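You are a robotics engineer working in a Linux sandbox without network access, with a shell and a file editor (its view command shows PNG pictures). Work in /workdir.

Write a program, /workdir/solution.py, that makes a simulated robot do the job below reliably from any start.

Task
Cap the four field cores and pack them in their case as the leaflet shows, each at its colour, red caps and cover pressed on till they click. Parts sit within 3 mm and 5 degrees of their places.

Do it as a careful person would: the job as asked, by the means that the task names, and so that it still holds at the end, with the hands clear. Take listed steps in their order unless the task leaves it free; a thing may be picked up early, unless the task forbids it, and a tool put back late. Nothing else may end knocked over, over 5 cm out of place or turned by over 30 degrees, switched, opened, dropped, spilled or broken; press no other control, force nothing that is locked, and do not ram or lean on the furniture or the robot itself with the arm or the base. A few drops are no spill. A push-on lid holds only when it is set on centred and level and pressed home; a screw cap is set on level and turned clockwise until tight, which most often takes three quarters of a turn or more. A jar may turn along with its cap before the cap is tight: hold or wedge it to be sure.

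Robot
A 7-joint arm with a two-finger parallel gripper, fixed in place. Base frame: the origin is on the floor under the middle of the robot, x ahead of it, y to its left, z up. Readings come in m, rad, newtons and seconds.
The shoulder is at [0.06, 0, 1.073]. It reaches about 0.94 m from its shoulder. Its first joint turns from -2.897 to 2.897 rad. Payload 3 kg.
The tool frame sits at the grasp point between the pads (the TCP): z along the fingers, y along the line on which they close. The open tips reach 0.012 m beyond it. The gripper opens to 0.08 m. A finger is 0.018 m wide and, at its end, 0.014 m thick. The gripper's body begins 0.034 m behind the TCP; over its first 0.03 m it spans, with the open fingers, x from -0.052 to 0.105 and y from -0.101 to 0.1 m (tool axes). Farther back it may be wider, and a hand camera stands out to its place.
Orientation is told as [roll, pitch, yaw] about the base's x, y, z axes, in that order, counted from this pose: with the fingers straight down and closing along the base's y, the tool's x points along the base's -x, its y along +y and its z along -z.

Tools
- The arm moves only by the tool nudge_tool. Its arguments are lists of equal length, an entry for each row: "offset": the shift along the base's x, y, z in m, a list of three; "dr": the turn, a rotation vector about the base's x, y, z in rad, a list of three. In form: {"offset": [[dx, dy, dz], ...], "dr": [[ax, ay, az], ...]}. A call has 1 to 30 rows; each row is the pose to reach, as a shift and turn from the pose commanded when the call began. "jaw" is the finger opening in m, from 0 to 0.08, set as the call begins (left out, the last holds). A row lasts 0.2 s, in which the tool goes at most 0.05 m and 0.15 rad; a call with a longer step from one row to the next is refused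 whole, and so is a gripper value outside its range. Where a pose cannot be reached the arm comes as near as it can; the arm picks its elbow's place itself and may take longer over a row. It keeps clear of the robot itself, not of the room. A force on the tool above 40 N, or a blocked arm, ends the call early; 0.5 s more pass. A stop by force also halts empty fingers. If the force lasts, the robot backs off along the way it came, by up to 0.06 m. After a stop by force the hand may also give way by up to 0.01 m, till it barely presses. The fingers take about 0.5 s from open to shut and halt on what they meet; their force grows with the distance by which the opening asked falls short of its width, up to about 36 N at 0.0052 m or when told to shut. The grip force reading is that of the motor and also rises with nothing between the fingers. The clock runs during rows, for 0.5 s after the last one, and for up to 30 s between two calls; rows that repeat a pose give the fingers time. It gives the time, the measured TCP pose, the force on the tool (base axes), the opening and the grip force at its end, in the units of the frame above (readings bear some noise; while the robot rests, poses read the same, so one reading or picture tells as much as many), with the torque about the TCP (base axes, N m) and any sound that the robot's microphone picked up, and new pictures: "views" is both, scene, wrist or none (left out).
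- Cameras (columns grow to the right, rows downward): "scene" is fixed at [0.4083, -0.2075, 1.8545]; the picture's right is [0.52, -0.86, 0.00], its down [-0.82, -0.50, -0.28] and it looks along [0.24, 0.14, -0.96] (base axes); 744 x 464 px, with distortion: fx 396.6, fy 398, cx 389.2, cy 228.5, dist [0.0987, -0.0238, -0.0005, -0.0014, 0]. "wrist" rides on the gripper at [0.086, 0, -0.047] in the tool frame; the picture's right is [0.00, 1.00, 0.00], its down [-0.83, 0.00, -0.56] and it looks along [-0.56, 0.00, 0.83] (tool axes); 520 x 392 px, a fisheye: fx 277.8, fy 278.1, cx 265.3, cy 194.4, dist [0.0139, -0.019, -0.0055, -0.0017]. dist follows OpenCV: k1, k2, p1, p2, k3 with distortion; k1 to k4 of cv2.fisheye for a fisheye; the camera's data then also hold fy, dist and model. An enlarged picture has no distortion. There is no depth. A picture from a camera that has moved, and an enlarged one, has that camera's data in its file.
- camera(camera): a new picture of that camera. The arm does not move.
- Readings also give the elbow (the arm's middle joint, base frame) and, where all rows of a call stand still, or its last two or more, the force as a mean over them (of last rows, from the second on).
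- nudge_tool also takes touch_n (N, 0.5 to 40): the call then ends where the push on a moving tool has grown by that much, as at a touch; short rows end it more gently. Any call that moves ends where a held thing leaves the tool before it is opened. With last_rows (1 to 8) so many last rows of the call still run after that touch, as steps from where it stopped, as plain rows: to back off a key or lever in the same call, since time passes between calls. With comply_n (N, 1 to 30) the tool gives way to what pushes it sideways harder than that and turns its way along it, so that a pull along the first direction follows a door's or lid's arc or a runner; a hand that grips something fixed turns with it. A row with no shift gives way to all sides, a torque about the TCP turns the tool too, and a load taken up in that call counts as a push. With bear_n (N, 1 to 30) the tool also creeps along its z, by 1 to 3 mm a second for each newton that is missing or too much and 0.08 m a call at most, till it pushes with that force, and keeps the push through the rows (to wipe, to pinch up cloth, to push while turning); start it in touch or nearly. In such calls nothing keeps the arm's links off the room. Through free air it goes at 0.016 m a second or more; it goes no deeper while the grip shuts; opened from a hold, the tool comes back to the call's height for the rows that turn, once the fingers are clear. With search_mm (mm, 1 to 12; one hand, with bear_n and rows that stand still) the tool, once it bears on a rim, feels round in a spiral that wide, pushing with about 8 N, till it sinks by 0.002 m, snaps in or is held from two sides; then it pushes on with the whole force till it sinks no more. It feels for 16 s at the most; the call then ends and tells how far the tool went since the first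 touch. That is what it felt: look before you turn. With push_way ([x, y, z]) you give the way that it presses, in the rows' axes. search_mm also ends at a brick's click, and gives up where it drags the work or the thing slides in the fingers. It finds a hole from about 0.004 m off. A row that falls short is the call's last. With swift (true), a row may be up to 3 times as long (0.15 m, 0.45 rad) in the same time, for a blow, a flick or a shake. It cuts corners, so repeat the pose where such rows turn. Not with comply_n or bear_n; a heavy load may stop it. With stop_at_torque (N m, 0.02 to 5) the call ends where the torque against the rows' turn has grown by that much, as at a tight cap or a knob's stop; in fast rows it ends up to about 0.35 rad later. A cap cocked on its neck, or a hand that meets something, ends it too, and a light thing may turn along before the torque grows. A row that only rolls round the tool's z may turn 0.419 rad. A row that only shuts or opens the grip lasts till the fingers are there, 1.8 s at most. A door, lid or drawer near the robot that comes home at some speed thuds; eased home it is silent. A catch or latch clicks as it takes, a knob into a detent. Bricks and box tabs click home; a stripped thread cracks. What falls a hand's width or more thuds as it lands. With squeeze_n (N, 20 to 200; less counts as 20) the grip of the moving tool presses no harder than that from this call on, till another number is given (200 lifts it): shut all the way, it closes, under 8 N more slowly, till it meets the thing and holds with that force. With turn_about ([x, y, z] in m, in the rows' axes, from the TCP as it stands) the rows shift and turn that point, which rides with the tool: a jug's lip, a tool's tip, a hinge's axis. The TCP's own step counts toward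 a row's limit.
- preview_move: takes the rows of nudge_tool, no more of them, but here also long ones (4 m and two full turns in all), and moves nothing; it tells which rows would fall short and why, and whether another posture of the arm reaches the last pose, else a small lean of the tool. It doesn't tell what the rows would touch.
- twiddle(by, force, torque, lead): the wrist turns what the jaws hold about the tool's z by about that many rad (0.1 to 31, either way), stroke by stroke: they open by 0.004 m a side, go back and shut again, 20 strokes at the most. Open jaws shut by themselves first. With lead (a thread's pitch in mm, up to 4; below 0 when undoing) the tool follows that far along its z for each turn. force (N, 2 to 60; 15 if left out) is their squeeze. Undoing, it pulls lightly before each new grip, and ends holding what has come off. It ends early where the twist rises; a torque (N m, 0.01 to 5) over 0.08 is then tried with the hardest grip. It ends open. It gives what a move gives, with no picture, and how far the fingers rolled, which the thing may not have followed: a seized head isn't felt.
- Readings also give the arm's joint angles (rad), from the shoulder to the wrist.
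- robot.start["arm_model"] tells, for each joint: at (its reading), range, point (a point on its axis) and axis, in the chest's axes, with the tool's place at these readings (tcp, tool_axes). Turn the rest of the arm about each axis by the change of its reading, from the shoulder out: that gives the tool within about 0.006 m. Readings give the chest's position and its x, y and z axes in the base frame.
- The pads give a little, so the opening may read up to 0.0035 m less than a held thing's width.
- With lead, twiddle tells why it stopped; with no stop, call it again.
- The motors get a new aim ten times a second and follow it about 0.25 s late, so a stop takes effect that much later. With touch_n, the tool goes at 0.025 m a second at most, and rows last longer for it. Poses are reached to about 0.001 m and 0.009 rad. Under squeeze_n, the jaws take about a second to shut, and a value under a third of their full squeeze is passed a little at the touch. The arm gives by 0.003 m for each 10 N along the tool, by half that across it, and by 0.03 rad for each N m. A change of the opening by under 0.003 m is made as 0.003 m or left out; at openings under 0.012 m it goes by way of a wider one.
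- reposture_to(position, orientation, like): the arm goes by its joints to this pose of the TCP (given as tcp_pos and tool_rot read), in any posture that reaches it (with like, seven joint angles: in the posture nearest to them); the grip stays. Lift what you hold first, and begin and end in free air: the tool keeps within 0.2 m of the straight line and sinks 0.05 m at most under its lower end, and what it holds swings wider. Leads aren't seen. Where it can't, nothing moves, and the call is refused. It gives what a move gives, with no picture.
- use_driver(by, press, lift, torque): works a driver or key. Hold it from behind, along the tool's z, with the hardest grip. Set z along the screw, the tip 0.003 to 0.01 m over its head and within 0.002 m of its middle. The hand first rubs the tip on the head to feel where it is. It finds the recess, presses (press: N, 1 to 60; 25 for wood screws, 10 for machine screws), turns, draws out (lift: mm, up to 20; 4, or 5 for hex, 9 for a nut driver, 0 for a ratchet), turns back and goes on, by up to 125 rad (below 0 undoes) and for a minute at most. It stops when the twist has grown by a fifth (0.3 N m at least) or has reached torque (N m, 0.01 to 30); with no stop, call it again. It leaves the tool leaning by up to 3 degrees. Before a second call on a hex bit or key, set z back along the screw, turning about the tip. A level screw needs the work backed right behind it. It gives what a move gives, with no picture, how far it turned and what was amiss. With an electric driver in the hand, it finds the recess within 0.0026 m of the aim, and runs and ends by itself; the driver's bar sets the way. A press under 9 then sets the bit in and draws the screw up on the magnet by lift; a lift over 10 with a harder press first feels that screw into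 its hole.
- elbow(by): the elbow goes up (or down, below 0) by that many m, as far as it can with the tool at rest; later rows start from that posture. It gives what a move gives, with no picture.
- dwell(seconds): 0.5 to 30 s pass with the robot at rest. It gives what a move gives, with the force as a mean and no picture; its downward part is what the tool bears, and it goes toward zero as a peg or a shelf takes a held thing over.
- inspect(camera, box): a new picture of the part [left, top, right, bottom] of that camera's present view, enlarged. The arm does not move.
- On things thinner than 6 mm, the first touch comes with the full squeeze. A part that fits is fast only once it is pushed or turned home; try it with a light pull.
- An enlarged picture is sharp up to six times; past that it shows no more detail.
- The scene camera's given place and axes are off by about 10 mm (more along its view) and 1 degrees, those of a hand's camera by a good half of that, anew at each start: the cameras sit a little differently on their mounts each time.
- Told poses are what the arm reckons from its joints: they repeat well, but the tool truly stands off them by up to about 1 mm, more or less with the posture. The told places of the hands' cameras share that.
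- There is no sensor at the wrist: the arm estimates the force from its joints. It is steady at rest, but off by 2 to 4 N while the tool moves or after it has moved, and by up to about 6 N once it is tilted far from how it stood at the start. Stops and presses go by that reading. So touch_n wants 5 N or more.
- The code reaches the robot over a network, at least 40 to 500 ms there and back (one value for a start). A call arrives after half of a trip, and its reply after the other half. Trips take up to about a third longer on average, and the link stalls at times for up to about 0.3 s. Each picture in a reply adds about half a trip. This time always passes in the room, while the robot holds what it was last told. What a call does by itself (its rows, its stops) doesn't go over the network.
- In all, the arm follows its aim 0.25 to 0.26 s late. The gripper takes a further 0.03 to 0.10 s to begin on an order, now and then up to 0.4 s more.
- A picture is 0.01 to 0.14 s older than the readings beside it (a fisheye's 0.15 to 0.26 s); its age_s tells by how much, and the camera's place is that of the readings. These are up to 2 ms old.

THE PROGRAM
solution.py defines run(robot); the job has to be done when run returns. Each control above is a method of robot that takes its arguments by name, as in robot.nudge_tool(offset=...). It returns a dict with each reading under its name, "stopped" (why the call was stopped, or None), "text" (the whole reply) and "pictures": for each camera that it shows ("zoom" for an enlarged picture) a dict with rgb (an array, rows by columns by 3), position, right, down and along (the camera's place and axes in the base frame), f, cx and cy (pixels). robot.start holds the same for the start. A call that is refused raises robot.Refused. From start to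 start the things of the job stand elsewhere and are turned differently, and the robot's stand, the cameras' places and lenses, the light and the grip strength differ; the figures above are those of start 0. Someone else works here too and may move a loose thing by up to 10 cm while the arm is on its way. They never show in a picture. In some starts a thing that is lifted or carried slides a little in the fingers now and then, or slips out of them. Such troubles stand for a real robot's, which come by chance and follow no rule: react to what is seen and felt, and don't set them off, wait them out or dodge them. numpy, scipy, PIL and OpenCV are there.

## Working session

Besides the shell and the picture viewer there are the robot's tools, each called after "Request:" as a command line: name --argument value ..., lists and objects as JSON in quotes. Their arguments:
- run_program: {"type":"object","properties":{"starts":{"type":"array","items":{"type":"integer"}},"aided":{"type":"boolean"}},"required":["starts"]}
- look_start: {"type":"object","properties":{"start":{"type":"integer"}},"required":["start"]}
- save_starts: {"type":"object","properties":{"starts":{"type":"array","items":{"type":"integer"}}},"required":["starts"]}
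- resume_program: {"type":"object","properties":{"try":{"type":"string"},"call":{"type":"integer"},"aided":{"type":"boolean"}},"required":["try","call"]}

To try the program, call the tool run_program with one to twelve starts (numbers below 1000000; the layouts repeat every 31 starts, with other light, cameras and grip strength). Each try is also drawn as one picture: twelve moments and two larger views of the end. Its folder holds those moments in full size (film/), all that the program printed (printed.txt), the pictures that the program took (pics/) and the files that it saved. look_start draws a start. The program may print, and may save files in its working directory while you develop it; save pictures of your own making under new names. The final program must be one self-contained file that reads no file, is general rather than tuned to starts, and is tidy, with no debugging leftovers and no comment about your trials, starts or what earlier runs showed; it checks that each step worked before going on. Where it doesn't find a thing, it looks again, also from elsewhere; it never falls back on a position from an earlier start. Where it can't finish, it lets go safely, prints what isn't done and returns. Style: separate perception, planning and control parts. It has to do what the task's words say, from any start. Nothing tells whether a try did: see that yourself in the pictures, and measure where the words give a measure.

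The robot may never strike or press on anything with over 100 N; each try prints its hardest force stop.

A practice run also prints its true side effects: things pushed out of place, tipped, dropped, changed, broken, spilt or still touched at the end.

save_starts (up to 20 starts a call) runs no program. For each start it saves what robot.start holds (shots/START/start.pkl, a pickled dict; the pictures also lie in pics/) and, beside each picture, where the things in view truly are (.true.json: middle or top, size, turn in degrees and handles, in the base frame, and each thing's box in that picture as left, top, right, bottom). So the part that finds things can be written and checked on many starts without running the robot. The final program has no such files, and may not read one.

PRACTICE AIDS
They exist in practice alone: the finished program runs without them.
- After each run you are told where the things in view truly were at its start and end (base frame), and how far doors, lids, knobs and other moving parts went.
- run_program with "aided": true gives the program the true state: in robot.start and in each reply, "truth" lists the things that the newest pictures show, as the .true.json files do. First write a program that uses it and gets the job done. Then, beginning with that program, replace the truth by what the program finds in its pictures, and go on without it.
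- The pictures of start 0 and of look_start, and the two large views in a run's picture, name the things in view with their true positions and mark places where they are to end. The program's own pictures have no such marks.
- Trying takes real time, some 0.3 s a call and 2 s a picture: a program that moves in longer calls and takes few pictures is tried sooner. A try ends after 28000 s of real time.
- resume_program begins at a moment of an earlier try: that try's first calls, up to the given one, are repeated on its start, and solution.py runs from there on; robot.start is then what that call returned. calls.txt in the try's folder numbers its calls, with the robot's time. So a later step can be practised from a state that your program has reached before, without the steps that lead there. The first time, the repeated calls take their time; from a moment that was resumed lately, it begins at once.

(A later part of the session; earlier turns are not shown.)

Request:
run_program --starts '[5022,5053,186,209,7001,7004,7007,7010,7013,7016,7019,7022]'

```text
start 5022: the program ran to its end; ended at 639 s after 388 calls; force stops 0; side effects: none; picture: runs/042_start5022/film.png
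truly, at the start (base frame, m): foot cap middle [0.636, 0.27, 0.748], turned 54.0 degrees; field core middle [0.493, 0.338, 0.765], turned 28.0 degrees; foot cap middle [0.591, 0.377, 0.748], turned 29.0 degrees; field core middle [0.535, -0.21, 0.765], turned -133.0 degrees; foot cap middle [0.791, 0.239, 0.748], turned -110.0 degrees; field core middle [0.498, -0.364, 0.765], turned -119.0 degrees; foot cap middle [0.876, 0.332, 0.748], turned -29.0 degrees; field core middle [0.536, 0.227, 0.765], turned 66.0 degrees; top cap middle [0.633, -0.245, 0.746], turned 30.0 degrees; top cap middle [0.647, -0.424, 0.746], turned -52.0 degrees; top cap middle [0.813, -0.242, 0.746], turned -81.0 degrees; top cap middle [0.79, -0.386, 0.746], turned 70.0 degrees; case cover middle [0.779, 0.001, 0.786], turned -91.0 degrees; core case middle [0.649, -0.02, 0.752], turned -90.0 degrees
truly, at the end (base frame, m): field core middle [0.654, 0.094, 0.784], turned -90.0 degrees; foot cap middle [0.654, -0.058, 0.764], turned 51.0 degrees; field core middle [0.655, 0.018, 0.784], turned -90.0 degrees; foot cap middle [0.655, 0.018, 0.764], turned 48.0 degrees; field core middle [0.655, -0.058, 0.784], turned -91.0 degrees; foot cap middle [0.654, 0.094, 0.764], turned -142.0 degrees; top cap middle [0.655, -0.135, 0.806], turned 59.0 degrees; top cap middle [0.655, -0.058, 0.806], turned -52.0 degrees; top cap middle [0.655, 0.018, 0.806], turned -81.0 degrees; top cap middle [0.654, 0.094, 0.806], turned 10.0 degrees; case cover middle [0.655, -0.02, 0.803], turned -90.0 degrees; core case middle [0.649, -0.02, 0.752], turned -90.0 degrees; leaflet middle [1.008, 0.004, 0.873], turned -89.0 degrees
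Trying again: a core has moved.
The case is packed.

start 5053: the program ran to its end; ended at 594 s after 361 calls; force stops 0; side effects: none; picture: runs/042_start5053/film.png
truly, at the start (base frame, m): foot cap middle [0.636, 0.27, 0.748], turned 54.0 degrees; field core middle [0.493, 0.338, 0.765], turned 28.0 degrees; foot cap middle [0.591, 0.377, 0.748], turned 29.0 degrees; field core middle [0.535, -0.21, 0.765], turned -133.0 degrees; foot cap middle [0.791, 0.239, 0.748], turned -110.0 degrees; field core middle [0.498, -0.364, 0.765], turned -119.0 degrees; foot cap middle [0.876, 0.332, 0.748], turned -29.0 degrees; field core middle [0.536, 0.227, 0.765], turned 66.0 degrees; top cap middle [0.633, -0.245, 0.746], turned 30.0 degrees; top cap middle [0.647, -0.424, 0.746], turned -52.0 degrees; top cap middle [0.813, -0.242, 0.746], turned -81.0 degrees; top cap middle [0.79, -0.386, 0.746], turned 70.0 degrees; case cover middle [0.779, 0.001, 0.786], turned -91.0 degrees; core case middle [0.649, -0.02, 0.752], turned -90.0 degrees
truly, at the end (base frame, m): foot cap middle [0.656, -0.134, 0.764], turned -29.0 degrees; field core middle [0.656, 0.095, 0.784], turned -90.0 degrees; foot cap middle [0.656, -0.058, 0.764], turned 51.0 degrees; field core middle [0.657, 0.019, 0.784], turned -91.0 degrees; foot cap middle [0.656, 0.018, 0.764], turned 54.0 degrees; field core middle [0.657, -0.058, 0.784], turned -91.0 degrees; foot cap middle [0.655, 0.094, 0.764], turned -165.0 degrees; field core middle [0.656, -0.134, 0.784], turned -91.0 degrees; top cap middle [0.656, -0.134, 0.806], turned 59.0 degrees; top cap middle [0.657, -0.058, 0.806], turned -54.0 degrees; top cap middle [0.657, 0.019, 0.806], turned -81.0 degrees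; top cap middle [0.656, 0.095, 0.806], turned 11.0 degrees; case cover middle [0.655, -0.02, 0.803], turned -90.0 degrees; core case middle [0.649, -0.02, 0.752], turned -90.0 degrees; leaflet middle [1.008, 0.004, 0.873], turned -89.0 degrees
The case is packed.

start 186: the program ran to its end; ended at 499 s after 211 calls; force stops 0; side effects: none; picture: runs/042_start186/film.png
truly, at the start (base frame, m): foot cap middle [0.636, 0.27, 0.748], turned 54.0 degrees; field core middle [0.493, 0.338, 0.765], turned 28.0 degrees; foot cap middle [0.591, 0.377, 0.748], turned 29.0 degrees; field core middle [0.535, -0.21, 0.765], turned -133.0 degrees; foot cap middle [0.791, 0.239, 0.748], turned -110.0 degrees; field core middle [0.498, -0.364, 0.765], turned -119.0 degrees; foot cap middle [0.876, 0.332, 0.748], turned -29.0 degrees; field core middle [0.536, 0.227, 0.765], turned 66.0 degrees; top cap middle [0.633, -0.245, 0.746], turned 30.0 degrees; top cap middle [0.647, -0.424, 0.746], turned -52.0 degrees; top cap middle [0.813, -0.242, 0.746], turned -81.0 degrees; top cap middle [0.79, -0.386, 0.746], turned 70.0 degrees; case cover middle [0.779, 0.001, 0.786], turned -91.0 degrees
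truly, at the end (base frame, m): foot cap middle [0.656, -0.134, 0.764], turned -29.0 degrees; foot cap middle [0.656, -0.058, 0.764], turned 51.0 degrees; field core middle [0.535, -0.21, 0.765], turned -133.0 degrees; foot cap middle [0.656, 0.018, 0.764], turned 48.0 degrees; field core middle [0.498, -0.364, 0.765], turned -119.0 degrees; foot cap middle [0.968, 0.305, 0.748], turned -28.0 degrees; field core middle [0.536, 0.227, 0.765], turned 66.0 degrees; top cap middle [0.633, -0.245, 0.746], turned 30.0 degrees; top cap middle [0.647, -0.424, 0.746], turned -52.0 degrees; top cap middle [0.813, -0.242, 0.746], turned -81.0 degrees; top cap middle [0.79, -0.386, 0.746], turned 70.0 degrees; case cover middle [0.779, 0.001, 0.786], turned -91.0 degrees; leaflet middle [1.008, 0.004, 0.873], turned -89.0 degrees; core case middle [0.649, -0.02, 0.752], turned -90.0 degrees
Trying again: a foot cap has moved.
Trying again: there is no room to take a foot cap.
Trying again: there is no room to take a foot cap.
Trying again: there is no room to take a foot cap.
Trying again: there is no room to take a foot cap.
Trying again: there is no room to take a foot cap.
Trying again: there is no room to take a foot cap.
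Trying again: there is no room to take a foot cap.
Trying again: there is no room to take a foot cap.
Trying again: there is no room to take a foot cap.
Trying again: there is no room to take a foot cap.
Stopped: there is no room to take a foot cap. Not done: foot cap 1, core 4, core 3, core 2, core 1, label check, red cap 4, red cap 3, red cap 2, red cap 1, last label check, case check, cover.

start 209: the program ran to its end; ended at 570 s after 354 calls; force stops 0; side effects: none; picture: runs/042_start209/film.png
truly, at the start (base frame, m): foot cap middle [0.378, 0.591, 0.748], turned -49.0 degrees; field core middle [0.274, 0.637, 0.765], turned -51.0 degrees; foot cap middle [0.204, 0.732, 0.748], turned -176.0 degrees; field core middle [0.578, 0.255, 0.765], turned -51.0 degrees; foot cap middle [0.434, 0.664, 0.748], turned -55.0 degrees; field core middle [0.65, 0.175, 0.765], turned -78.0 degrees; foot cap middle [0.345, 0.716, 0.748], turned -130.0 degrees; field core middle [0.3, 0.552, 0.765], turned -63.0 degrees; top cap middle [0.687, 0.268, 0.746], turned 67.0 degrees; top cap middle [0.771, 0.204, 0.746], turned 12.0 degrees; top cap middle [0.8, 0.324, 0.746], turned 36.0 degrees; top cap middle [0.92, 0.184, 0.746], turned -159.0 degrees; case cover middle [0.636, 0.547, 0.786], turned -48.0 degrees
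truly, at the end (base frame, m): field core middle [0.467, 0.531, 0.784], turned -45.0 degrees; foot cap middle [0.576, 0.423, 0.764], turned 162.0 degrees; field core middle [0.522, 0.477, 0.784], turned -46.0 degrees; foot cap middle [0.522, 0.477, 0.764], turned -40.0 degrees; field core middle [0.576, 0.423, 0.784], turned -45.0 degrees; foot cap middle [0.467, 0.531, 0.764], turned -92.0 degrees; top cap middle [0.63, 0.369, 0.806], turned 105.0 degrees; top cap middle [0.576, 0.423, 0.806], turned 6.0 degrees; top cap middle [0.522, 0.477, 0.806], turned -15.0 degrees; top cap middle [0.467, 0.531, 0.806], turned 142.0 degrees; case cover middle [0.548, 0.449, 0.803], turned -45.0 degrees; core case middle [0.544, 0.445, 0.752], turned -45.0 degrees; leaflet middle [0.819, 0.692, 0.873], turned -47.0 degrees
The case is packed.

start 7001: the program ran to its end; ended at 607 s after 381 calls; force stops 0; side effects: none; picture: runs/042_start7001/film.png
truly, at the start (base frame, m): foot cap middle [0.379, 0.547, 0.748], turned -82.0 degrees; field core middle [0.25, 0.573, 0.765], turned -103.0 degrees; foot cap middle [0.326, 0.653, 0.748], turned 103.0 degrees; field core middle [0.695, 0.127, 0.765], turned -30.0 degrees; foot cap middle [0.471, 0.642, 0.748], turned 73.0 degrees; field core middle [0.794, 0.048, 0.765], turned 147.0 degrees; foot cap middle [0.519, 0.741, 0.748], turned 30.0 degrees; field core middle [0.325, 0.449, 0.765], turned 31.0 degrees; top cap middle [0.613, 0.208, 0.746], turned 26.0 degrees; top cap middle [0.736, 0.232, 0.746], turned -132.0 degrees; top cap middle [0.842, 0.34, 0.746], turned 53.0 degrees; top cap middle [0.874, 0.129, 0.746], turned 153.0 degrees; case cover middle [0.683, 0.507, 0.786],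 turned -47.0 degrees
truly, at the end (base frame, m): foot cap middle [0.665, 0.334, 0.764], turned -142.0 degrees; field core middle [0.505, 0.495, 0.784], turned -45.0 degrees; foot cap middle [0.612, 0.387, 0.764], turned 66.0 degrees; field core middle [0.558, 0.442, 0.784], turned -45.0 degrees; foot cap middle [0.557, 0.442, 0.764], turned 96.0 degrees; field core middle [0.612, 0.388, 0.784], turned -45.0 degrees; foot cap middle [0.504, 0.495, 0.764], turned -67.0 degrees; field core middle [0.665, 0.334, 0.784], turned -44.0 degrees; top cap middle [0.665, 0.334, 0.806], turned 117.0 degrees; top cap middle [0.612, 0.388, 0.806], turned -131.0 degrees; top cap middle [0.505, 0.495, 0.806], turned -7.0 degrees; top cap middle [0.558, 0.442, 0.806], turned 107.0 degrees; case cover middle [0.584, 0.414, 0.803], turned -45.0 degrees; core case middle [0.58, 0.41, 0.752], turned -45.0 degrees; leaflet middle [0.894, 0.587, 0.873], turned -37.0 degrees
The case is packed.

start 7004: the program ran to its end; ended at 648 s after 339 calls; force stops 0; side effects: none; picture: runs/042_start7004/film.png
truly, at the start (base frame, m): foot cap middle [0.361, 0.46, 0.748], turned -44.0 degrees; field core middle [0.29, 0.512, 0.765], turned -95.0 degrees; foot cap middle [0.444, 0.66, 0.748], turned 48.0 degrees; field core middle [0.61, 0.049, 0.765], turned -20.0 degrees; foot cap middle [0.441, 0.544, 0.748], turned -31.0 degrees; field core middle [0.733, -0.031, 0.765], turned -39.0 degrees; foot cap middle [0.331, 0.608, 0.748], turned -67.0 degrees; field core middle [0.341, 0.356, 0.765], turned -37.0 degrees; top cap middle [0.717, 0.098, 0.746], turned 43.0 degrees; top cap middle [0.836, -0.003, 0.746], turned -45.0 degrees; top cap middle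 [0.787, 0.176, 0.746], turned 41.0 degrees; top cap middle [0.916, 0.2, 0.746], turned -58.0 degrees; case cover middle [0.63, 0.423, 0.786], turned -48.0 degrees; core case middle [0.544, 0.303, 0.752], turned -45.0 degrees
truly, at the end (base frame, m): foot cap middle [0.629, 0.228, 0.764], turned -44.0 degrees; field core middle [0.468, 0.389, 0.784], turned -45.0 degrees; foot cap middle [0.468, 0.389, 0.764], turned 48.0 degrees; field core middle [0.522, 0.334, 0.784], turned -45.0 degrees; foot cap middle [0.576, 0.281, 0.764], turned 89.0 degrees; field core middle [0.576, 0.281, 0.784], turned -45.0 degrees; foot cap middle [0.522, 0.334, 0.764], turned -45.0 degrees; field core middle [0.629, 0.228, 0.784], turned -46.0 degrees; top cap middle [0.629, 0.228, 0.806], turned 133.0 degrees; top cap middle [0.522, 0.334, 0.806], turned -45.0 degrees; top cap middle [0.576, 0.281, 0.806], turned 41.0 degrees; top cap middle [0.468, 0.389, 0.806], turned -120.0 degrees; case cover middle [0.548, 0.308, 0.803], turned -45.0 degrees; core case middle [0.544, 0.303, 0.752], turned -45.0 degrees; leaflet middle [0.774, 0.55, 0.873], turned -49.0 degrees
The case is packed.

start 7007: the program ran to its end; ended at 587 s after 339 calls; force stops 0; side effects: none; picture: runs/042_start7007/film.png
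truly, at the start (base frame, m): foot cap middle [0.212, 0.436, 0.748], turned -151.0 degrees; field core middle [0.093, 0.512, 0.765], turned -28.0 degrees; foot cap middle [0.158, 0.588, 0.748], turned 38.0 degrees; field core middle [0.408, 0.179, 0.765], turned -111.0 degrees; foot cap middle [0.327, 0.582, 0.748], turned -128.0 degrees; field core middle [0.509, 0.098, 0.765], turned -172.0 degrees; foot cap middle [0.276, 0.702, 0.748], turned 104.0 degrees; field core middle [0.255, 0.341, 0.765], turned -95.0 degrees; top cap middle [0.577, 0.167, 0.746], turned 53.0 degrees; top cap middle [0.791, 0.081, 0.746], turned -77.0 degrees; top cap middle [0.647, 0.217, 0.746], turned 41.0 degrees; top cap middle [0.65, 0.098, 0.746], turned 121.0 degrees; case cover middle [0.55, 0.423, 0.786], turned -43.0 degrees; core case middle [0.438, 0.339, 0.752], turned -45.0 degrees
truly, at the end (base frame, m): field core middle [0.362, 0.425, 0.784], turned -46.0 degrees; foot cap middle [0.469, 0.317, 0.764], turned 76.0 degrees; field core middle [0.415, 0.37, 0.784], turned -44.0 degrees; foot cap middle [0.415, 0.37, 0.764], turned -106.0 degrees; field core middle [0.469, 0.317, 0.784], turned -45.0 degrees; foot cap middle [0.362, 0.425, 0.764], turned 111.0 degrees; top cap middle [0.522, 0.262, 0.806], turned -158.0 degrees; top cap middle [0.362, 0.425, 0.806], turned -78.0 degrees; top cap middle [0.415, 0.37, 0.806], turned 32.0 degrees; top cap middle [0.469, 0.317, 0.806], turned 123.0 degrees; case cover middle [0.442, 0.343, 0.803], turned -45.0 degrees; core case middle [0.438, 0.339, 0.752], turned -45.0 degrees; leaflet middle [0.703, 0.51, 0.873], turned -45.0 degrees
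Trying again: a core is not where it was.
The case is packed.

start 7010: the program ran to its end; ended at 614 s after 364 calls; force stops 0; side effects: none; picture: runs/042_start7010/film.png
truly, at the start (base frame, m): foot cap middle [0.338, 0.417, 0.748], turned -54.0 degrees; field core middle [0.177, 0.594, 0.765], turned -36.0 degrees; foot cap middle [0.242, 0.649, 0.748], turned -32.0 degrees; field core middle [0.614, 0.182, 0.765], turned 70.0 degrees; foot cap middle [0.392, 0.625, 0.748], turned -18.0 degrees; field core middle [0.676, 0.088, 0.765], turned 99.0 degrees; foot cap middle [0.285, 0.751, 0.748], turned 133.0 degrees; field core middle [0.26, 0.496, 0.765], turned -6.0 degrees; top cap middle [0.711, 0.204, 0.746], turned 53.0 degrees; top cap middle [0.778, 0.059, 0.746], turned 20.0 degrees; top cap middle [0.72, 0.313, 0.746], turned -130.0 degrees; top cap middle [0.865, 0.212, 0.746], turned 80.0 degrees; case cover middle [0.621, 0.521, 0.786], turned -43.0 degrees; core case middle [0.508, 0.409, 0.752], turned -45.0 degrees
truly, at the end (base frame, m): foot cap middle [0.594, 0.333, 0.764], turned -107.0 degrees; field core middle [0.433, 0.494, 0.784], turned -46.0 degrees; foot cap middle [0.54, 0.387, 0.764], turned 20.0 degrees; field core middle [0.487, 0.442, 0.784], turned -45.0 degrees; foot cap middle [0.487, 0.441, 0.764], turned -10.0 degrees; field core middle [0.541, 0.387, 0.784], turned -46.0 degrees; foot cap middle [0.433, 0.494, 0.764], turned 133.0 degrees; top cap middle [0.594, 0.333, 0.806], turned 146.0 degrees; top cap middle [0.541, 0.387, 0.806], turned 20.0 degrees; top cap middle [0.487, 0.442, 0.806], turned -130.0 degrees; top cap middle [0.433, 0.494, 0.806], turned 124.0 degrees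; case cover middle [0.513, 0.414, 0.803], turned -45.0 degrees; core case middle [0.509, 0.41, 0.752], turned -45.0 degrees; leaflet middle [0.823, 0.573, 0.873], turned -45.0 degrees
Trying again: a red cap slipped out of the fingers.
The case is packed.

start 7013: the program ran to its end; ended at 775 s after 419 calls; force stops 0; side effects: none; picture: runs/042_start7013/film.png
truly, at the start (base frame, m): foot cap middle [0.31, 0.566, 0.748], turned -58.0 degrees; field core middle [0.156, 0.536, 0.765], turned -141.0 degrees; foot cap middle [0.208, 0.649, 0.748], turned 126.0 degrees; field core middle [0.608, 0.156, 0.765], turned 74.0 degrees; foot cap middle [0.493, 0.69, 0.748], turned -53.0 degrees; field core middle [0.684, 0.078, 0.765], turned -150.0 degrees; foot cap middle [0.369, 0.72, 0.748], turned -168.0 degrees; field core middle [0.272, 0.483, 0.765], turned -145.0 degrees; top cap middle [0.682, 0.26, 0.746], turned 52.0 degrees; top cap middle [0.741, 0.149, 0.746], turned 68.0 degrees; top cap middle [0.779, 0.284, 0.746], turned -25.0 degrees; top cap middle [0.84, 0.206, 0.746], turned -24.0 degrees; case cover middle [0.624, 0.521, 0.786], turned -45.0 degrees
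truly, at the end (base frame, m): foot cap middle [0.539, 0.388, 0.764], turned -57.0 degrees; field core middle [0.431, 0.496, 0.784], turned -45.0 degrees; foot cap middle [0.594, 0.334, 0.764], turned 58.0 degrees; field core middle [0.486, 0.442, 0.784], turned -45.0 degrees; foot cap middle [0.432, 0.495, 0.764], turned 80.0 degrees; foot cap middle [0.486, 0.441, 0.764], turned -169.0 degrees; top cap middle [0.594, 0.335, 0.806], turned 59.0 degrees; top cap middle [0.54, 0.388, 0.806], turned 60.0 degrees; top cap middle [0.486, 0.442, 0.806], turned -31.0 degrees; top cap middle [0.431, 0.496, 0.806], turned -54.0 degrees; case cover middle [0.513, 0.414, 0.803], turned -45.0 degrees; core case middle [0.509, 0.41, 0.752], turned -45.0 degrees; leaflet middle [0.723, 0.713, 0.873], turned -45.0 degrees
Trying again: a foot cap has moved.
Trying again: a foot cap is not where it was.
Trying again: a core slipped out of the fingers.
Trying again: a red cap slipped out of the fingers.
The case is packed.

start 7016: the program ran to its end; ended at 604 s after 336 calls; force stops 0; side effects: none; picture: runs/042_start7016/film.png
truly, at the start (base frame, m): foot cap middle [0.274, 0.558, 0.748], turned -57.0 degrees; field core middle [0.164, 0.482, 0.765], turned -143.0 degrees; foot cap middle [0.136, 0.573, 0.748], turned -69.0 degrees; field core middle [0.427, 0.219, 0.765], turned 174.0 degrees; foot cap middle [0.381, 0.678, 0.748], turned -75.0 degrees; field core middle [0.615, 0.112, 0.765], turned 132.0 degrees; foot cap middle [0.338, 0.794, 0.748], turned 138.0 degrees; field core middle [0.294, 0.384, 0.765], turned 146.0 degrees; top cap middle [0.543, 0.178, 0.746], turned 28.0 degrees; top cap middle [0.707, 0.23, 0.746],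 turned 133.0 degrees; top cap middle [0.61, 0.253, 0.746], turned 66.0 degrees; top cap middle [0.687, 0.063, 0.746], turned 13.0 degrees; case cover middle [0.551, 0.517, 0.786], turned -48.0 degrees; core case middle [0.438, 0.409, 0.752], turned -45.0 degrees
truly, at the end (base frame, m): foot cap middle [0.47, 0.387, 0.764], turned -81.0 degrees; field core middle [0.362, 0.494, 0.784], turned -44.0 degrees; foot cap middle [0.522, 0.333, 0.764], turned 179.0 degrees; field core middle [0.415, 0.441, 0.784], turned -46.0 degrees; foot cap middle [0.415, 0.441, 0.764], turned 76.0 degrees; field core middle [0.47, 0.387, 0.784], turned -46.0 degrees; foot cap middle [0.362, 0.494, 0.764], turned -162.0 degrees; top cap middle [0.523, 0.333, 0.806], turned 118.0 degrees; top cap middle [0.362, 0.494, 0.806], turned 132.0 degrees; top cap middle [0.47, 0.387, 0.806], turned 65.0 degrees; top cap middle [0.415, 0.441, 0.806], turned 13.0 degrees; case cover middle [0.442, 0.414, 0.803], turned -45.0 degrees; core case middle [0.438, 0.41, 0.752], turned -45.0 degrees; leaflet middle [0.697, 0.666, 0.873], turned -55.0 degrees
The case is packed.

start 7019: the program ran to its end; ended at 693 s after 384 calls; force stops 0; side effects: none; picture: runs/042_start7019/film.png
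truly, at the start (base frame, m): foot cap middle [0.281, 0.528, 0.748], turned -56.0 degrees; field core middle [0.149, 0.519, 0.765], turned 67.0 degrees; foot cap middle [0.189, 0.615, 0.748], turned -22.0 degrees; field core middle [0.507, 0.177, 0.765], turned -176.0 degrees; foot cap middle [0.429, 0.648, 0.748], turned -45.0 degrees; field core middle [0.584, 0.088, 0.765], turned -104.0 degrees; foot cap middle [0.365, 0.73, 0.748], turned -81.0 degrees; field core middle [0.288, 0.392, 0.765], turned 163.0 degrees; top cap middle [0.641, 0.177, 0.746], turned 45.0 degrees; top cap middle [0.74, 0.031, 0.746], turned 70.0 degrees; top cap middle [0.717, 0.254, 0.746], turned 162.0 degrees; top cap middle [0.873, 0.258, 0.746], turned -177.0 degrees; case cover middle [0.597, 0.466, 0.786], turned -48.0 degrees
truly, at the end (base frame, m): field core middle [0.396, 0.459, 0.784], turned -44.0 degrees; foot cap middle [0.504, 0.352, 0.764], turned 0.0 degrees; field core middle [0.451, 0.405, 0.784], turned -45.0 degrees; foot cap middle [0.45, 0.405, 0.764], turned 104.0 degrees; field core middle [0.505, 0.352, 0.784], turned -46.0 degrees; foot cap middle [0.396, 0.459, 0.764], turned -81.0 degrees; top cap middle [0.558, 0.298, 0.806], turned 131.0 degrees; top cap middle [0.505, 0.352, 0.806], turned 69.0 degrees; top cap middle [0.451, 0.405, 0.806], turned 155.0 degrees; top cap middle [0.396, 0.459, 0.806], turned 142.0 degrees; case cover middle [0.477, 0.378, 0.803], turned -45.0 degrees; core case middle [0.473, 0.374, 0.752], turned -45.0 degrees; leaflet middle [0.708, 0.645, 0.873], turned -41.0 degrees
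Trying again: a core slipped out of the fingers.
Trying again: a red cap slipped out of the fingers.
The case is packed.

start 7022: the program ran to its end; ended at 780 s after 393 calls; force stops 0; side effects: none; picture: runs/042_start7022/film.png
truly, at the start (base frame, m): foot cap middle [0.348, 0.615, 0.748], turned -48.0 degrees; field core middle [0.144, 0.562, 0.765], turned -46.0 degrees; foot cap middle [0.22, 0.623, 0.748], turned 120.0 degrees; field core middle [0.484, 0.228, 0.765], turned 172.0 degrees; foot cap middle [0.417, 0.674, 0.748], turned 127.0 degrees; field core middle [0.674, 0.032, 0.765], turned 118.0 degrees; foot cap middle [0.369, 0.78, 0.748], turned 59.0 degrees; field core middle [0.364, 0.389, 0.765], turned -102.0 degrees; top cap middle [0.655, 0.244, 0.746], turned -69.0 degrees; top cap middle [0.782, 0.12, 0.746], turned 103.0 degrees; top cap middle [0.804, 0.36, 0.746], turned 84.0 degrees; top cap middle [0.722, 0.187, 0.746], turned -53.0 degrees; case cover middle [0.622, 0.518, 0.786], turned -47.0 degrees; core case middle [0.508, 0.409, 0.752], turned -45.0 degrees
truly, at the end (base frame, m): foot cap middle [0.54, 0.387, 0.764], turned -4.0 degrees; field core middle [0.433, 0.494, 0.784], turned -45.0 degrees; foot cap middle [0.593, 0.333, 0.764], turned 38.0 degrees; field core middle [0.486, 0.441, 0.784], turned -45.0 degrees; foot cap middle [0.486, 0.441, 0.764], turned 157.0 degrees; field core middle [0.54, 0.387, 0.784], turned -45.0 degrees; foot cap middle [0.433, 0.494, 0.764], turned 120.0 degrees; top cap middle [0.592, 0.334, 0.806], turned -40.0 degrees; top cap middle [0.486, 0.441, 0.806], turned 102.0 degrees; top cap middle [0.433, 0.494, 0.806], turned 54.0 degrees;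 top cap middle [0.54, 0.387, 0.806], turned -60.0 degrees; case cover middle [0.513, 0.414, 0.803], turned -45.0 degrees; core case middle [0.509, 0.409, 0.752], turned -45.0 degrees; leaflet middle [0.75, 0.647, 0.873], turned -44.0 degrees
Trying again: a core slipped out of the fingers.
The case is packed.
```

View /workdir/runs/042_start186/film.png

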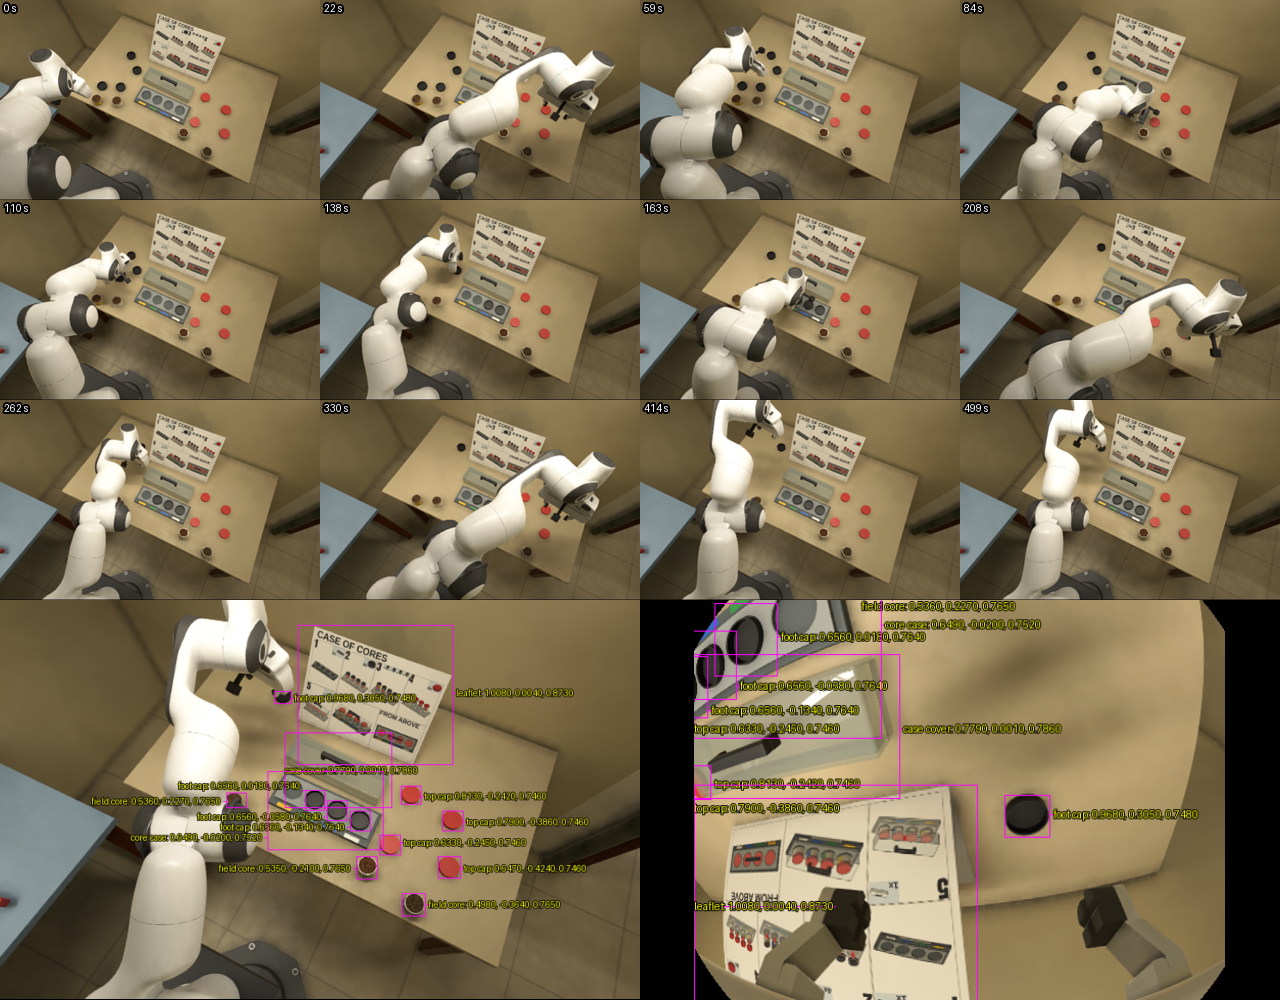

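```bash
cd /workdir && cat src/g_stance.py src/h_plan.py
```

```text
# ======================================================================================
# Planning: stances of the hand
# A stance is (x, y, z, lean about x, lean about y, yaw). Its yaw is not wrapped, so that
# the straight way between two stances never passes the end of the last joint.
# ======================================================================================

def make_stance(p, yaw, pitch=0.0):
    """A stance; with a pitch above zero the fingers point toward the camera's side."""
    p, yaw, pitch = np.asarray(p, float), np.asarray(yaw, float), np.asarray(pitch, float)
    columns = np.broadcast_arrays(p[..., 0], p[..., 1], p[..., 2],
                                  -pitch * np.sin(yaw), pitch * np.cos(yaw), yaw)
    return np.stack(columns, -1)


def shifted(stance, shift):
    return stance + np.concatenate([shift, np.zeros_like(shift)], -1)


def hand_pose(stance):
    lean = stance[..., 3:] * (1, 1, 0)
    return Pose(stance[..., :3], turn(lean) @ turn(stance[..., 5:] * Z) @ DOWN)


def stance_of(hand, near_yaw):
    lean = swing(-Z, hand.axes[:, 2])
    yaw = Pose(hand.p, turn(-lean) @ hand.axes @ DOWN).yaw
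    return np.array([*hand.p, *lean[:2], near_yaw + wrap(yaw - near_yaw)])


def lean_of(stance):
    return np.hypot(stance[..., 3], stance[..., 4])


def bearing_of(p):
    return np.arctan2(p[..., 1] - SHOULDER[1], p[..., 0] - SHOULDER[0])


def range_of(p):
    return np.hypot(p[..., 0] - SHOULDER[0], p[..., 1] - SHOULDER[1])


def slack(stance):
    """How much farther the arm could stretch at a stance; far below zero past the last joint."""
    hand = hand_pose(stance)
    along = hand.axes[..., 2]
    to_flange = hand.p - WRIST_DROP * along - SHOULDER
    axial = (to_flange * along).sum(-1)
    across = np.sqrt(np.maximum((to_flange ** 2).sum(-1) - axial ** 2, 0))
    roll = stance[..., 5] - bearing_of(hand.p)
    usable = (roll >= ROLL_RANGE[0]) & (roll <= ROLL_RANGE[1]) & (range_of(hand.p) > 0.27)
    return np.where(usable, UPPER_ARM + FOREARM - np.hypot(axial, across - WRIST_OFFSET), -1.0)


def wrist_of(stance):
    """With the elbow up: where the arm's wrist is, and the angles of the last three joints."""
    hand = hand_pose(stance)
    along = hand.axes[..., 2]
    flange = hand.p - WRIST_DROP * along
    beside = heading(bearing_of(flange))
    for _ in range(6):
        wrist = flange - WRIST_OFFSET * beside
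        span, outward = np.linalg.norm(wrist - SHOULDER, axis=-1), heading(bearing_of(wrist))
        cosine = (span ** 2 + FOREARM ** 2 - UPPER_ARM ** 2) / (2 * span * FOREARM)
        inner = np.arccos(np.minimum(cosine, 1))
        dip = inner + FOREARM_SKEW - np.arcsin((wrist - SHOULDER)[..., 2] / span)
        forearm = np.cos(dip)[..., None] * outward - np.sin(dip)[..., None] * Z
        hinge = unit(np.cross(forearm, along))
        beside = np.cross(along, hinge)
    swivel = np.arccos((hinge * np.cross(Z, outward)).sum(-1).clip(-1, 1))
    bend = np.arccos((forearm * along).sum(-1))
    roll = np.arctan2(-(hand.axes[..., 0] * hinge).sum(-1), (hand.axes[..., 1] * hinge).sum(-1))
    rough = stance[..., 5] - bearing_of(hand.p)
    return wrist, swivel, bend, rough + wrap(roll - rough)


def viewing_stance(target, yaw, distance, pitch=0.0):
    """The stance from which the hand camera looks straight at a point."""
    axes = hand_pose(make_stance(np.zeros(3), yaw, pitch)).axes
    return make_stance(target - axes @ (CAMERA_AT + distance * CAMERA_ALONG), yaw, pitch)


def with_yaw_in_range(stance):
    """The same pose, with its yaw as near as can be to the middle of the last joint's range."""
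    middle = bearing_of(stance) + np.mean(ROLL_RANGE)
    return np.concatenate([stance[..., :5], (middle + wrap(stance[..., 5] - middle))[..., None]], -1)


def within_reach(stance, margin=0.01):
    """A stance, brought toward the arm's middle range till the arm reaches it."""
    stance = with_yaw_in_range(stance)
    bearing = bearing_of(stance)
    stance[5] = bearing + np.clip(stance[5] - bearing, ROLL_RANGE[0] + 0.01, ROLL_RANGE[1] - 0.01)
    ways = shifted(stance, np.linspace(0, 1, 40)[:, None] * (0.5 - range_of(stance)) * heading(bearing))
    return ways[(slack(ways) > margin).argmax()]


# ======================================================================================
# Planning: room for the hand, grasps, places and routes
# ======================================================================================

TIGHT = 0.005       # less room than this round the hand is avoided where that can be done


@functools.lru_cache(maxsize=None)
def hand_skin(jaw):
    """Points on the hand, in the tool frame; denser toward the finger tips."""
    return np.concatenate([box_points(low, high, 0.006 - 0.13 * min(high[2], 0))
                           for low, high in (*finger_boxes(jaw), *HAND_BOXES)])


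def room(stances, points, bodies, table, enough=0.02):
    """For each stance, the least distance of the points to the bodies, and to the table for
    those behind the fingers; far below zero where the arm does not reach."""
    least = np.full(len(stances), -1.0)
    reached, skins = np.flatnonzero(slack(stances) > 0.002), [body.skin(1) for body in bodies]
    for some in (reached[start:start + 60] for start in range(0, len(reached), 60)):
        cloud = hand_pose(stances[some]).out(points)
        distance = np.where(points[:, 2] < -0.035, cloud[..., 2] - table, enough)
        low, high = cloud.min((0, 1)) - enough, cloud.max((0, 1)) + enough
        for body, skin in zip(bodies, skins):
            if (skin.max(0) > low).all() and (skin.min(0) < high).all():
                near = cloud[..., 2] < skin[:, 2].max() + enough
                distance[near] = np.minimum(distance[near], body.distance(cloud[near]))
        least[some] = np.minimum(distance.min(1), enough)
    return least


def opening(kind, margin):
    return min(JAW_OPEN, 2 * kind.radius + 2 * margin)


def best_of(stances, rooms, cost, what):
    """The stance with the most room, less its cost."""
    best = np.argmax(rooms - cost)
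    note("best", what, stances[best], rooms[best]) #D
    if rooms[best] < -0.002:
        raise Setback(f"there is no room to {what}")
    return stances[best]


def near_joint_end(stances):
    roll = stances[:, 5] - bearing_of(stances)
    return (roll < ROLL_RANGE[0] + 0.15) | (roll > ROLL_RANGE[1] - 0.15)


def seating_cost(scene, stances):
    """At a seat the camera likes to look along the row, and always from the same end."""
    return 0.002 * (abs(wrap(stances[:, 5] - scene.case.yaw - np.pi)) + near_joint_end(stances))


@dataclass
class Grasp:
    stance: np.ndarray
    room: float
    direct: bool        # whether the part can go to its seat in this grasp
    rest: Pose = None   # for a fallen part, how it can be set down in this grasp


def grasp_yaws(part):
    turns = np.array([0, np.pi]) if part.kind is COVER else spread(np.pi, np.pi / 36)[1:]
    return part.pose.yaw + turns


def upright_grasp(scene, part, bodies, seat, yaw_now):
    """The best grasp from straight above. A core has to end with its label to the front, so the
    room at its seat counts as well."""
    kind, lift = part.kind, (part.kind.grip - part.kind.half) * Z
    stances = with_yaw_in_range(make_stance(part.pose.p + lift, grasp_yaws(part)))
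    rooms, direct = room(stances, hand_skin(opening(kind, 0.008)), bodies, scene.table), seat is not None
    cost = 0.002 * abs(stances[:, 5] - yaw_now) + 0.004 * near_joint_end(stances)
    if kind is COVER:
        cost = seating_cost(scene, stances)
    if direct and kind is CORE:
        ends = with_yaw_in_range(make_stance(seat.p + lift, stances[:, 5] + seat.yaw - part.pose.yaw))
        both = np.minimum(rooms, room(ends, hand_skin(opening(kind, 0.004)), bodies, scene.table))
        direct = both.max() > 0.002
        if direct:
            rooms, cost = np.minimum(both, 0.008), 0.2 * cost + seating_cost(scene, ends)
    best = np.argmax(rooms - cost)
    return Grasp(stances[best], rooms[best], direct)


def leaning_grasp(scene, part, bodies, yaw_now):
    """The best grasp of a far part: the hand leans outward about the closing line, and with
    more strain also a little across it, and stays a little short of the part's middle."""
    kind = part.kind
    yaw, pitch, strain = grid(grasp_yaws(part), np.arange(0, 0.75, 0.05), (0, 0.5, 1)).T
    ahead, aside = heading(yaw), heading(yaw + np.pi / 2)
    outward = heading(bearing_of(part.pose.p))
    along, across = (np.clip(3 * axis @ outward, -1, 1)[:, None] for axis in (ahead, aside))
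    sideways = strain * (0.1 if kind is FOOT else 0.05)
    lean = pitch[:, None] * np.sign(along) * ahead + sideways[:, None] * across * aside
    short = strain[:, None] * (0.008 * along * ahead + 0.005 * across * aside)
    places = (part.pose.p - short) * (X + Y)
    stances = with_yaw_in_range(np.column_stack([places, np.cross(lean, Z)[:, :2], yaw]))
    tips = grid((-0.0095, 0.0095), np.array([-1, 1]) * (opening(kind, 0.011) / 2 + 0.014), [FINGER_TIP])
    gap = 0.0025 if kind is FOOT else kind.grip - FINGER_TIP
    stances[:, 2] = part.pose.p[2] - kind.half + gap - hand_pose(stances).out(tips)[..., 2].min(1)
    cost = (0.02 * pitch + 0.005 * strain - 0.4 * np.minimum(slack(stances), 0.01)
            + 0.001 * abs(stances[:, 5] - yaw_now) + 0.004 * near_joint_end(stances))
    rooms = room(stances, hand_skin(opening(kind, 0.011)), bodies, scene.table)
    best = np.argmax(np.minimum(rooms, 0.012) - cost * (rooms > TIGHT) + (rooms > TIGHT))
    return Grasp(stances[best], rooms[best], False)


def plan_grasp(scene, part, seat, yaw_now, ignored=None):
    bodies = scene.bodies(part, ignored)
    if part.fallen:
        return fallen_grasp(scene, part, bodies)
    grasp = upright_grasp(scene, part, bodies, seat, yaw_now)
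    if grasp.room < TIGHT:
        leaning = leaning_grasp(scene, part, bodies, yaw_now)
        grasp = leaning if leaning.room > grasp.room + 0.003 else grasp
    note("grasp", part.kind.name, grasp.stance, grasp.room, grasp.direct) #D
    return grasp


def rest_tilts(part):
    """The tilts at which a fallen part may be let go, best first, each with how far it may drop.
    A cap settles upright from a tilt; a core goes onto its side first; and what lies upside down
    may have to go to a free spot as it is."""
    tilts = [(0.0, 0.0)]
    if part.kind is CORE and part.pose.tilt > 1.2:
        tilts.append((np.pi / 2, 0.0))
    if part.kind in (FOOT, CAP):
        tilts += [(0.35, 0.002), (0.7, 0.005), (1.15, 0.05)]
    return tilts + [(np.pi, 0.0)] * bool(part.pose.tilt > 1.75)


def fallen_holds(part):
    """The ways to hold a fallen part: the hand's pose in its frame, the part's pose over the table
    when it is let go, and the cost. The hand turns the part about the closing line."""
    kind, points = part.kind, hand_skin(opening(part.kind, 0.004))
    holds = grid(spread(np.pi, np.pi / 36)[1:], spread(0.005, 0.005), (0, 0.002, 0.004))
    for pitch, ahead, back in np.zeros((1, 3)) if kind is COVER else holds:
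        axes = turn(pitch * Y) @ DOWN
        hand = Pose((kind.grip - kind.half) * np.cos(pitch) * Z + axes @ (ahead, 0, -back), axes)
        for tilt, most in rest_tilts(part):
            rest = Pose((kind.radius * np.sin(tilt) + kind.half * abs(np.cos(tilt))) * Z,
                        turn(-np.copysign(tilt, pitch) * Y))
            spare = ((rest @ hand).out(points)[:, 2] + 0.005 * (points[:, 2] > -0.03)).min()
            drop = max(0.006 - spare, 0)
            if drop <= most:
                cost = 0.6 * (abs(ahead) + back) + 0.003 * abs(np.sin(pitch)) + 0.015 * tilt
                yield hand, Pose(drop * Z) @ rest, cost + 0.3 * drop - np.clip(spare, 0.006, 0.012)
                break


def fallen_grasp(scene, part, bodies):
    """The best grasp of a fallen part, with the closing line about level."""
    kind, options = part.kind, []
    yaws = np.array([0, np.pi]) if kind is COVER else spread(np.pi, np.pi / 18)[1:]
    for hand, rest, cost in fallen_holds(part):
        hands = part.pose @ Pose.level(np.zeros(3), yaws) @ hand
        level = abs(hands.axes[:, 2, 1]) < (0.8 if kind is COVER else 0.25)
        fitting = level & (hands.axes[:, 2, 2] < -0.45)
        options += [(stance_of(hands[i], 0.0), rest @ Pose.level(np.zeros(3), -yaws[i]), cost)
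                    for i in np.flatnonzero(fitting)]
    if not options:
        raise Setback(f"a {kind.name} lies so that it cannot be taken")
    stances, rests, costs = zip(*options)
    stances, points = with_yaw_in_range(np.array(stances)), hand_skin(opening(kind, 0.008))
    rooms = np.minimum(room(stances, points, bodies, scene.table, 0.012),
                       room(backed_off(stances), points, bodies, scene.table, 0.012))
    tips = hand_pose(stances).out(points[points[:, 2] > 0])[..., 2].min(1) - scene.table
    rooms = np.where(wrist_copes(scene, stances), np.minimum(rooms, 3 * tips), -1)
    costs = costs + 0.004 * lean_of(stances) + (kind is COVER) * seating_cost(scene, stances)
    best = np.argmax(2 * np.minimum(rooms, 0.006) - costs + (rooms > 0))
    note("pickup", kind.name, stances[best], rooms[best], costs[best], rests[best].tilt) #D
    return Grasp(stances[best], rooms[best], kind is COVER, rests[best])


def backed_off(stance):
    return shifted(stance, -0.045 * hand_pose(stance).axes[..., 2])


def wrist_copes(scene, stances):
    """Whether, with a leaning hand, the wrist keeps off the things and within its joints' range."""
    wrist, swivel, bend, roll = wrist_of(stances)
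    distances = [body.distance(wrist) for body in scene.bodies()]
    free = np.min([wrist[:, 2] - scene.table - 0.03, *distances], 0)
    return (lean_of(stances) < 0.1) | ((free > 0.11) & (swivel < 1.5) & (bend > 0.15) & (bend < 2.7)
                                       & (roll > ROLL_RANGE[0]) & (roll < ROLL_RANGE[1]))


def find_blocker(scene, part, yaw_now):
    """The loose thing that keeps the hand from a part, and the space that it has to leave."""
    others = sorted((other for other in scene.loose if other is not part and not other.fallen),
                    key=lambda other: other.bodies()[0].distance(part.pose.p))
    for other in others[:3]:
        grasp = plan_grasp(scene, part, None, yaw_now, other)
        if grasp.room > 2 * TIGHT:
            hand = hand_pose(grasp.stance)
            return other, [box(hand, *corners) for corners in (*HAND_BOXES, *finger_boxes(JAW_OPEN))]
    return None, []


def stance_for(held, pose, near_yaw):
    """The stance that brings a held part to a pose."""
    return stance_of(pose @ held.inverse(), near_yaw)


def placements(scene, kind, held, poses):
    """The stances that bring a held part to each of some poses, and the room just over each."""
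    stances = with_yaw_in_range(np.array([stance_for(held, poses[i], 0.0) for i in range(len(poses.p))]))
    points = hand_skin(opening(kind, 0.004))
    return stances, room(shifted(stances, 0.004 * Z), points, scene.bodies(), scene.table)


def plan_seating(scene, kind, held, seat):
    """The stance in which to seat a held part."""
    yaws = {CORE: [0.0], COVER: [0.0, np.pi]}.get(kind, spread(np.pi, np.pi / 24)[1:])
    stances, rooms = placements(scene, kind, held, seat.moved(grid([0], [0], [0], [0], [0], yaws)))
    cost = seating_cost(scene, stances)
    return best_of(stances, np.minimum(rooms, 0.008), cost, f"seat a {kind.name}")


def can_be_stood_up(scene, poses):
    """For poses of a lying part, whether the hand can come at it leaning toward its top."""
    top = poses.axes[:, :, 2] + 0.01 * poses.axes[:, :, 0]
    yaws = np.arctan2(-top[:, 1], -top[:, 0])
    stances = with_yaw_in_range(make_stance(poses.p + 0.01 * Z, yaws, -0.6))
    return (wrist_copes(scene, stances) & (wrist_of(stances)[1] < 1) & ~near_joint_end(stances)
            & (room(stances, hand_skin(JAW_OPEN), scene.bodies(), -np.inf) > 0.01))


def plan_parking(scene, kind, held, stance, rest=None, keep_out=()):
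    """The stance in which to set a held part on a free spot of the table, in easy reach."""
    pose, rest = hand_pose(stance) @ held, rest or Pose(kind.half * Z)
    spots = grid(pose.p[0] + spread(0.36, 0.015), pose.p[1] + spread(0.36, 0.015), [scene.table])
    spots = spots[(range_of(spots) < (0.81 if kind is COVER else 0.77)) & (range_of(spots) > 0.4)]
    spots = spots[scene.over_table(spots) > -0.005]
    standing = bodies_of(kind, Pose.level(kind.half * Z, pose.yaw))
    skins = spots[:, None] + np.concatenate([body.skin(0.025) for body in standing])
    free = np.min([body.distance(skins).min(1) for body in (*scene.bodies(), *keep_out)], 0)
    merit = 6 * np.minimum(free, 0.035) - np.linalg.norm(spots - pose.p, axis=1)
    yaws = pose.yaw + (np.zeros(1) if kind is COVER else spread(np.pi, np.pi / 12)[1:])
    for spot in spots[free > 0.008][np.argsort(-merit[free > 0.008])[:200]]:
        poses = Pose.level(np.tile(spot, (len(yaws), 1)), yaws) @ rest
        stances, rooms = placements(scene, kind, held, poses)
        fitting = (rooms > 0.006) & wrist_copes(scene, stances)
        if kind is CORE and rest.tilt > 1:
            fitting &= can_be_stood_up(scene, poses)
        if fitting.any():
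            strain = wrist_of(stances)[1] * lean_of(stances)
            cost = 0.01 * strain + 0.003 * abs(stances[:, 5] - stance[5])
            return best_of(stances, np.where(fitting, rooms, -1), cost, "park")
    raise Setback(f"there is no room to set down a {kind.name}")


def plan_side_view(scene, point, bearing, height=0.16):
    """A stance from which the camera looks at a point from about this bearing and height."""
    heights = height + np.array([0, 0.04, 0.1])
    around, askew, height = grid(spread(0.9, 0.15), spread(0.6, 0.2), heights).T
    yaw = bearing + around + askew + np.pi
    camera = point + height[:, None] * (0.82 * heading(bearing + around) + Z)
    axes = turn(yaw[:, None] * Z) @ DOWN
    stances = with_yaw_in_range(make_stance(camera - axes @ CAMERA_AT, yaw))
    rooms = room(stances, hand_skin(JAW_OPEN), scene.bodies(), scene.table)
    cost = 0.01 * around ** 2 + 0.005 * askew ** 2 + 0.05 * height
    return best_of(stances, rooms, cost, "look")


def survey_stances(case, round_number):
    """Stances that show the whole table; each round looks from a little elsewhere."""
    shift, askew = ((0, 0), (-0.1, 0.7), (0.06, -0.7))[round_number % 3]
    facing = case.yaw + np.pi / 2 + askew
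    return [within_reach(viewing_stance(case.out([x, y + shift, 0]), facing + yaw, 0.43, 0.27))
            for x, y, yaw in ((-0.36, 0.04, 0.2), (0, 0.14, 0), (0.36, 0.04, -0.2))]


def label_stances(case, askew):
    """Stances from which the camera sees the fronts of the seated cores, two at a time."""
    yaw = case.yaw + np.pi / 2 + askew
    return [within_reach(viewing_stance(case.out([x, -CORE.radius, 0.02]), yaw, 0.19))
            for x in (WELLS[:2].mean(), WELLS[2:].mean())]


def stance_at_seat(scene, kind, pose, askew=0.0):
    """The stance in which the fingers hold a seated part from the front and the back."""
    stances = with_yaw_in_range(make_stance(pose.p + (kind.grip - kind.half) * Z,
                                            scene.case.yaw + askew + np.array([0, np.pi])))
    return stances[np.argmax(np.minimum(slack(stances), 0.005) - 0.2 * seating_cost(scene, stances))]


def calibration_stances(case):
    """Stances round the case that differ in place, distance, yaw and pitch."""
    facing = case.yaw + np.pi / 2
    return [within_reach(viewing_stance(case.out([x, y, 0]), facing + yaw, distance, pitch))
            for x, y, yaw, distance, pitch in ((0.04, 0, -1.2, 0.27, 0), (-0.1, 0, 0, 0.27, 0),
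                                               (0.1, 0, 0, 0.25, 0.2), (-0.03, 0, 1.57, 0.2, 0),
                                               (0, 0.02, 1.57, 0.3, 0.3), (0, 0, 3.0, 0.27, 0.3))]


def search_stances(start):
    """High stances from which to look for the case, nearest first."""
    bearings = sorted(spread(2.2, 0.55), key=lambda b: abs(b - bearing_of(start)) + 0.6 * abs(b))
    return [make_stance(SHOULDER + 0.45 * heading(np.float64(b)) + 0.08 * Z, b, 0.15) for b in bearings]


def plan_detour(scene, kind, start, goal):
    """Up to two stances by which a carried part keeps over the bare table as long as it can."""
    step, low = 0.02, np.minimum(start, goal)[:2] - 0.2
    xs, ys = (np.arange(a, b, step) for a, b in zip(low, np.maximum(start, goal) + 0.2))
    places = grid(xs, ys, [scene.table + 0.01])
    bare = np.min([body.distance(places) for body in scene.bodies()], 0) > kind.radius + 0.005
    bare &= (scene.over_table(places) > -0.04) & (range_of(places) > 0.33)
    ways = np.array([start[:2], goal[:2], *places[bare & (range_of(places) < 0.75), :2]])
    exposed = np.zeros((len(ways), len(ways)))
    for t in np.linspace(0, 1, 30):
        cells = np.round(((1 - t) * ways[:, None] + t * ways - low) / step).astype(int)
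        exposed += ~bare[cells[..., 0] * len(ys) + cells[..., 1]] / 30
    length = np.linalg.norm(ways[:, None] - ways, axis=2)
    cost = length * (1 + 8 * exposed) + 0.04 * (length > 0)
    total = cost[0][:, None] + cost + cost[1]
    chosen = [0, *[i for i in dict.fromkeys(np.unravel_index(total.argmin(), total.shape)) if i > 1], 1]
    shares = np.cumsum(length[chosen[:-1], chosen[1:]])
    vias = []
    for i, share in zip(chosen[1:-1], shares / (shares[-1] + 1e-9)):
        via = np.array([*ways[i], scene.table, *(start + share * (goal - start))[3:]])
        via[5] += bearing_of(via) - (1 - share) * bearing_of(start) - share * bearing_of(goal)
        vias.append(via)
    return vias


def stances_between(start, goal):
    length = np.linalg.norm((goal - start) * (1, 1, 1, 0.1, 0.1, 0.1))
    return np.linspace(start, goal, 2 + int(length / 0.02))


def plan_leg(scene, start, goal, points):
    """The corners of the lowest level way with room all along, if need be bent toward the robot.
    It is never so low that it would meet a core unseen."""
    bodies, best = scene.bodies(), (-np.inf, None)
    lowest = max(start[2], goal[2])
    for height, bend in grid(lowest + np.arange(0, max(1.1 - lowest, 0.01), 0.01), (0, 0.1)):
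        a, b = (within_reach(shifted(end, (height - end[2]) * Z), 0.0) for end in (start, goal))
        middle = (a + b) / 2
        corners = [a, shifted(middle, -bend * heading(bearing_of(middle))), b] if bend else [a, b]
        way = np.concatenate([stances_between(p, q) for p, q in zip(corners, corners[1:])])
        least = min(room(way, points, bodies, scene.table).min(),
                    hand_pose(a).out(points)[:, 2].min() - scene.table - 0.04)
        if least > best[0] + 1e-4:
            best = (least, corners)
        if least > 0.018:
            break
    note("route", best[0], best[1][0][2], len(best[1])) #D
    return best[1]


def plan_route(scene, start, goal, kind, held):
    """The corners of a way up, across and down, for the hand and the part that it may hold."""
    points, ends = hand_skin(JAW_OPEN), [start, goal]
    if kind:
        points = np.concatenate([points, *[body.skin() for body in bodies_of(kind, held)]])
    if kind and kind is not COVER:
        ends[1:1] = plan_detour(scene, kind, start, goal)
    return [corner for a, b in zip(ends, ends[1:]) for corner in plan_leg(scene, a, b, points)] + [goal]
```

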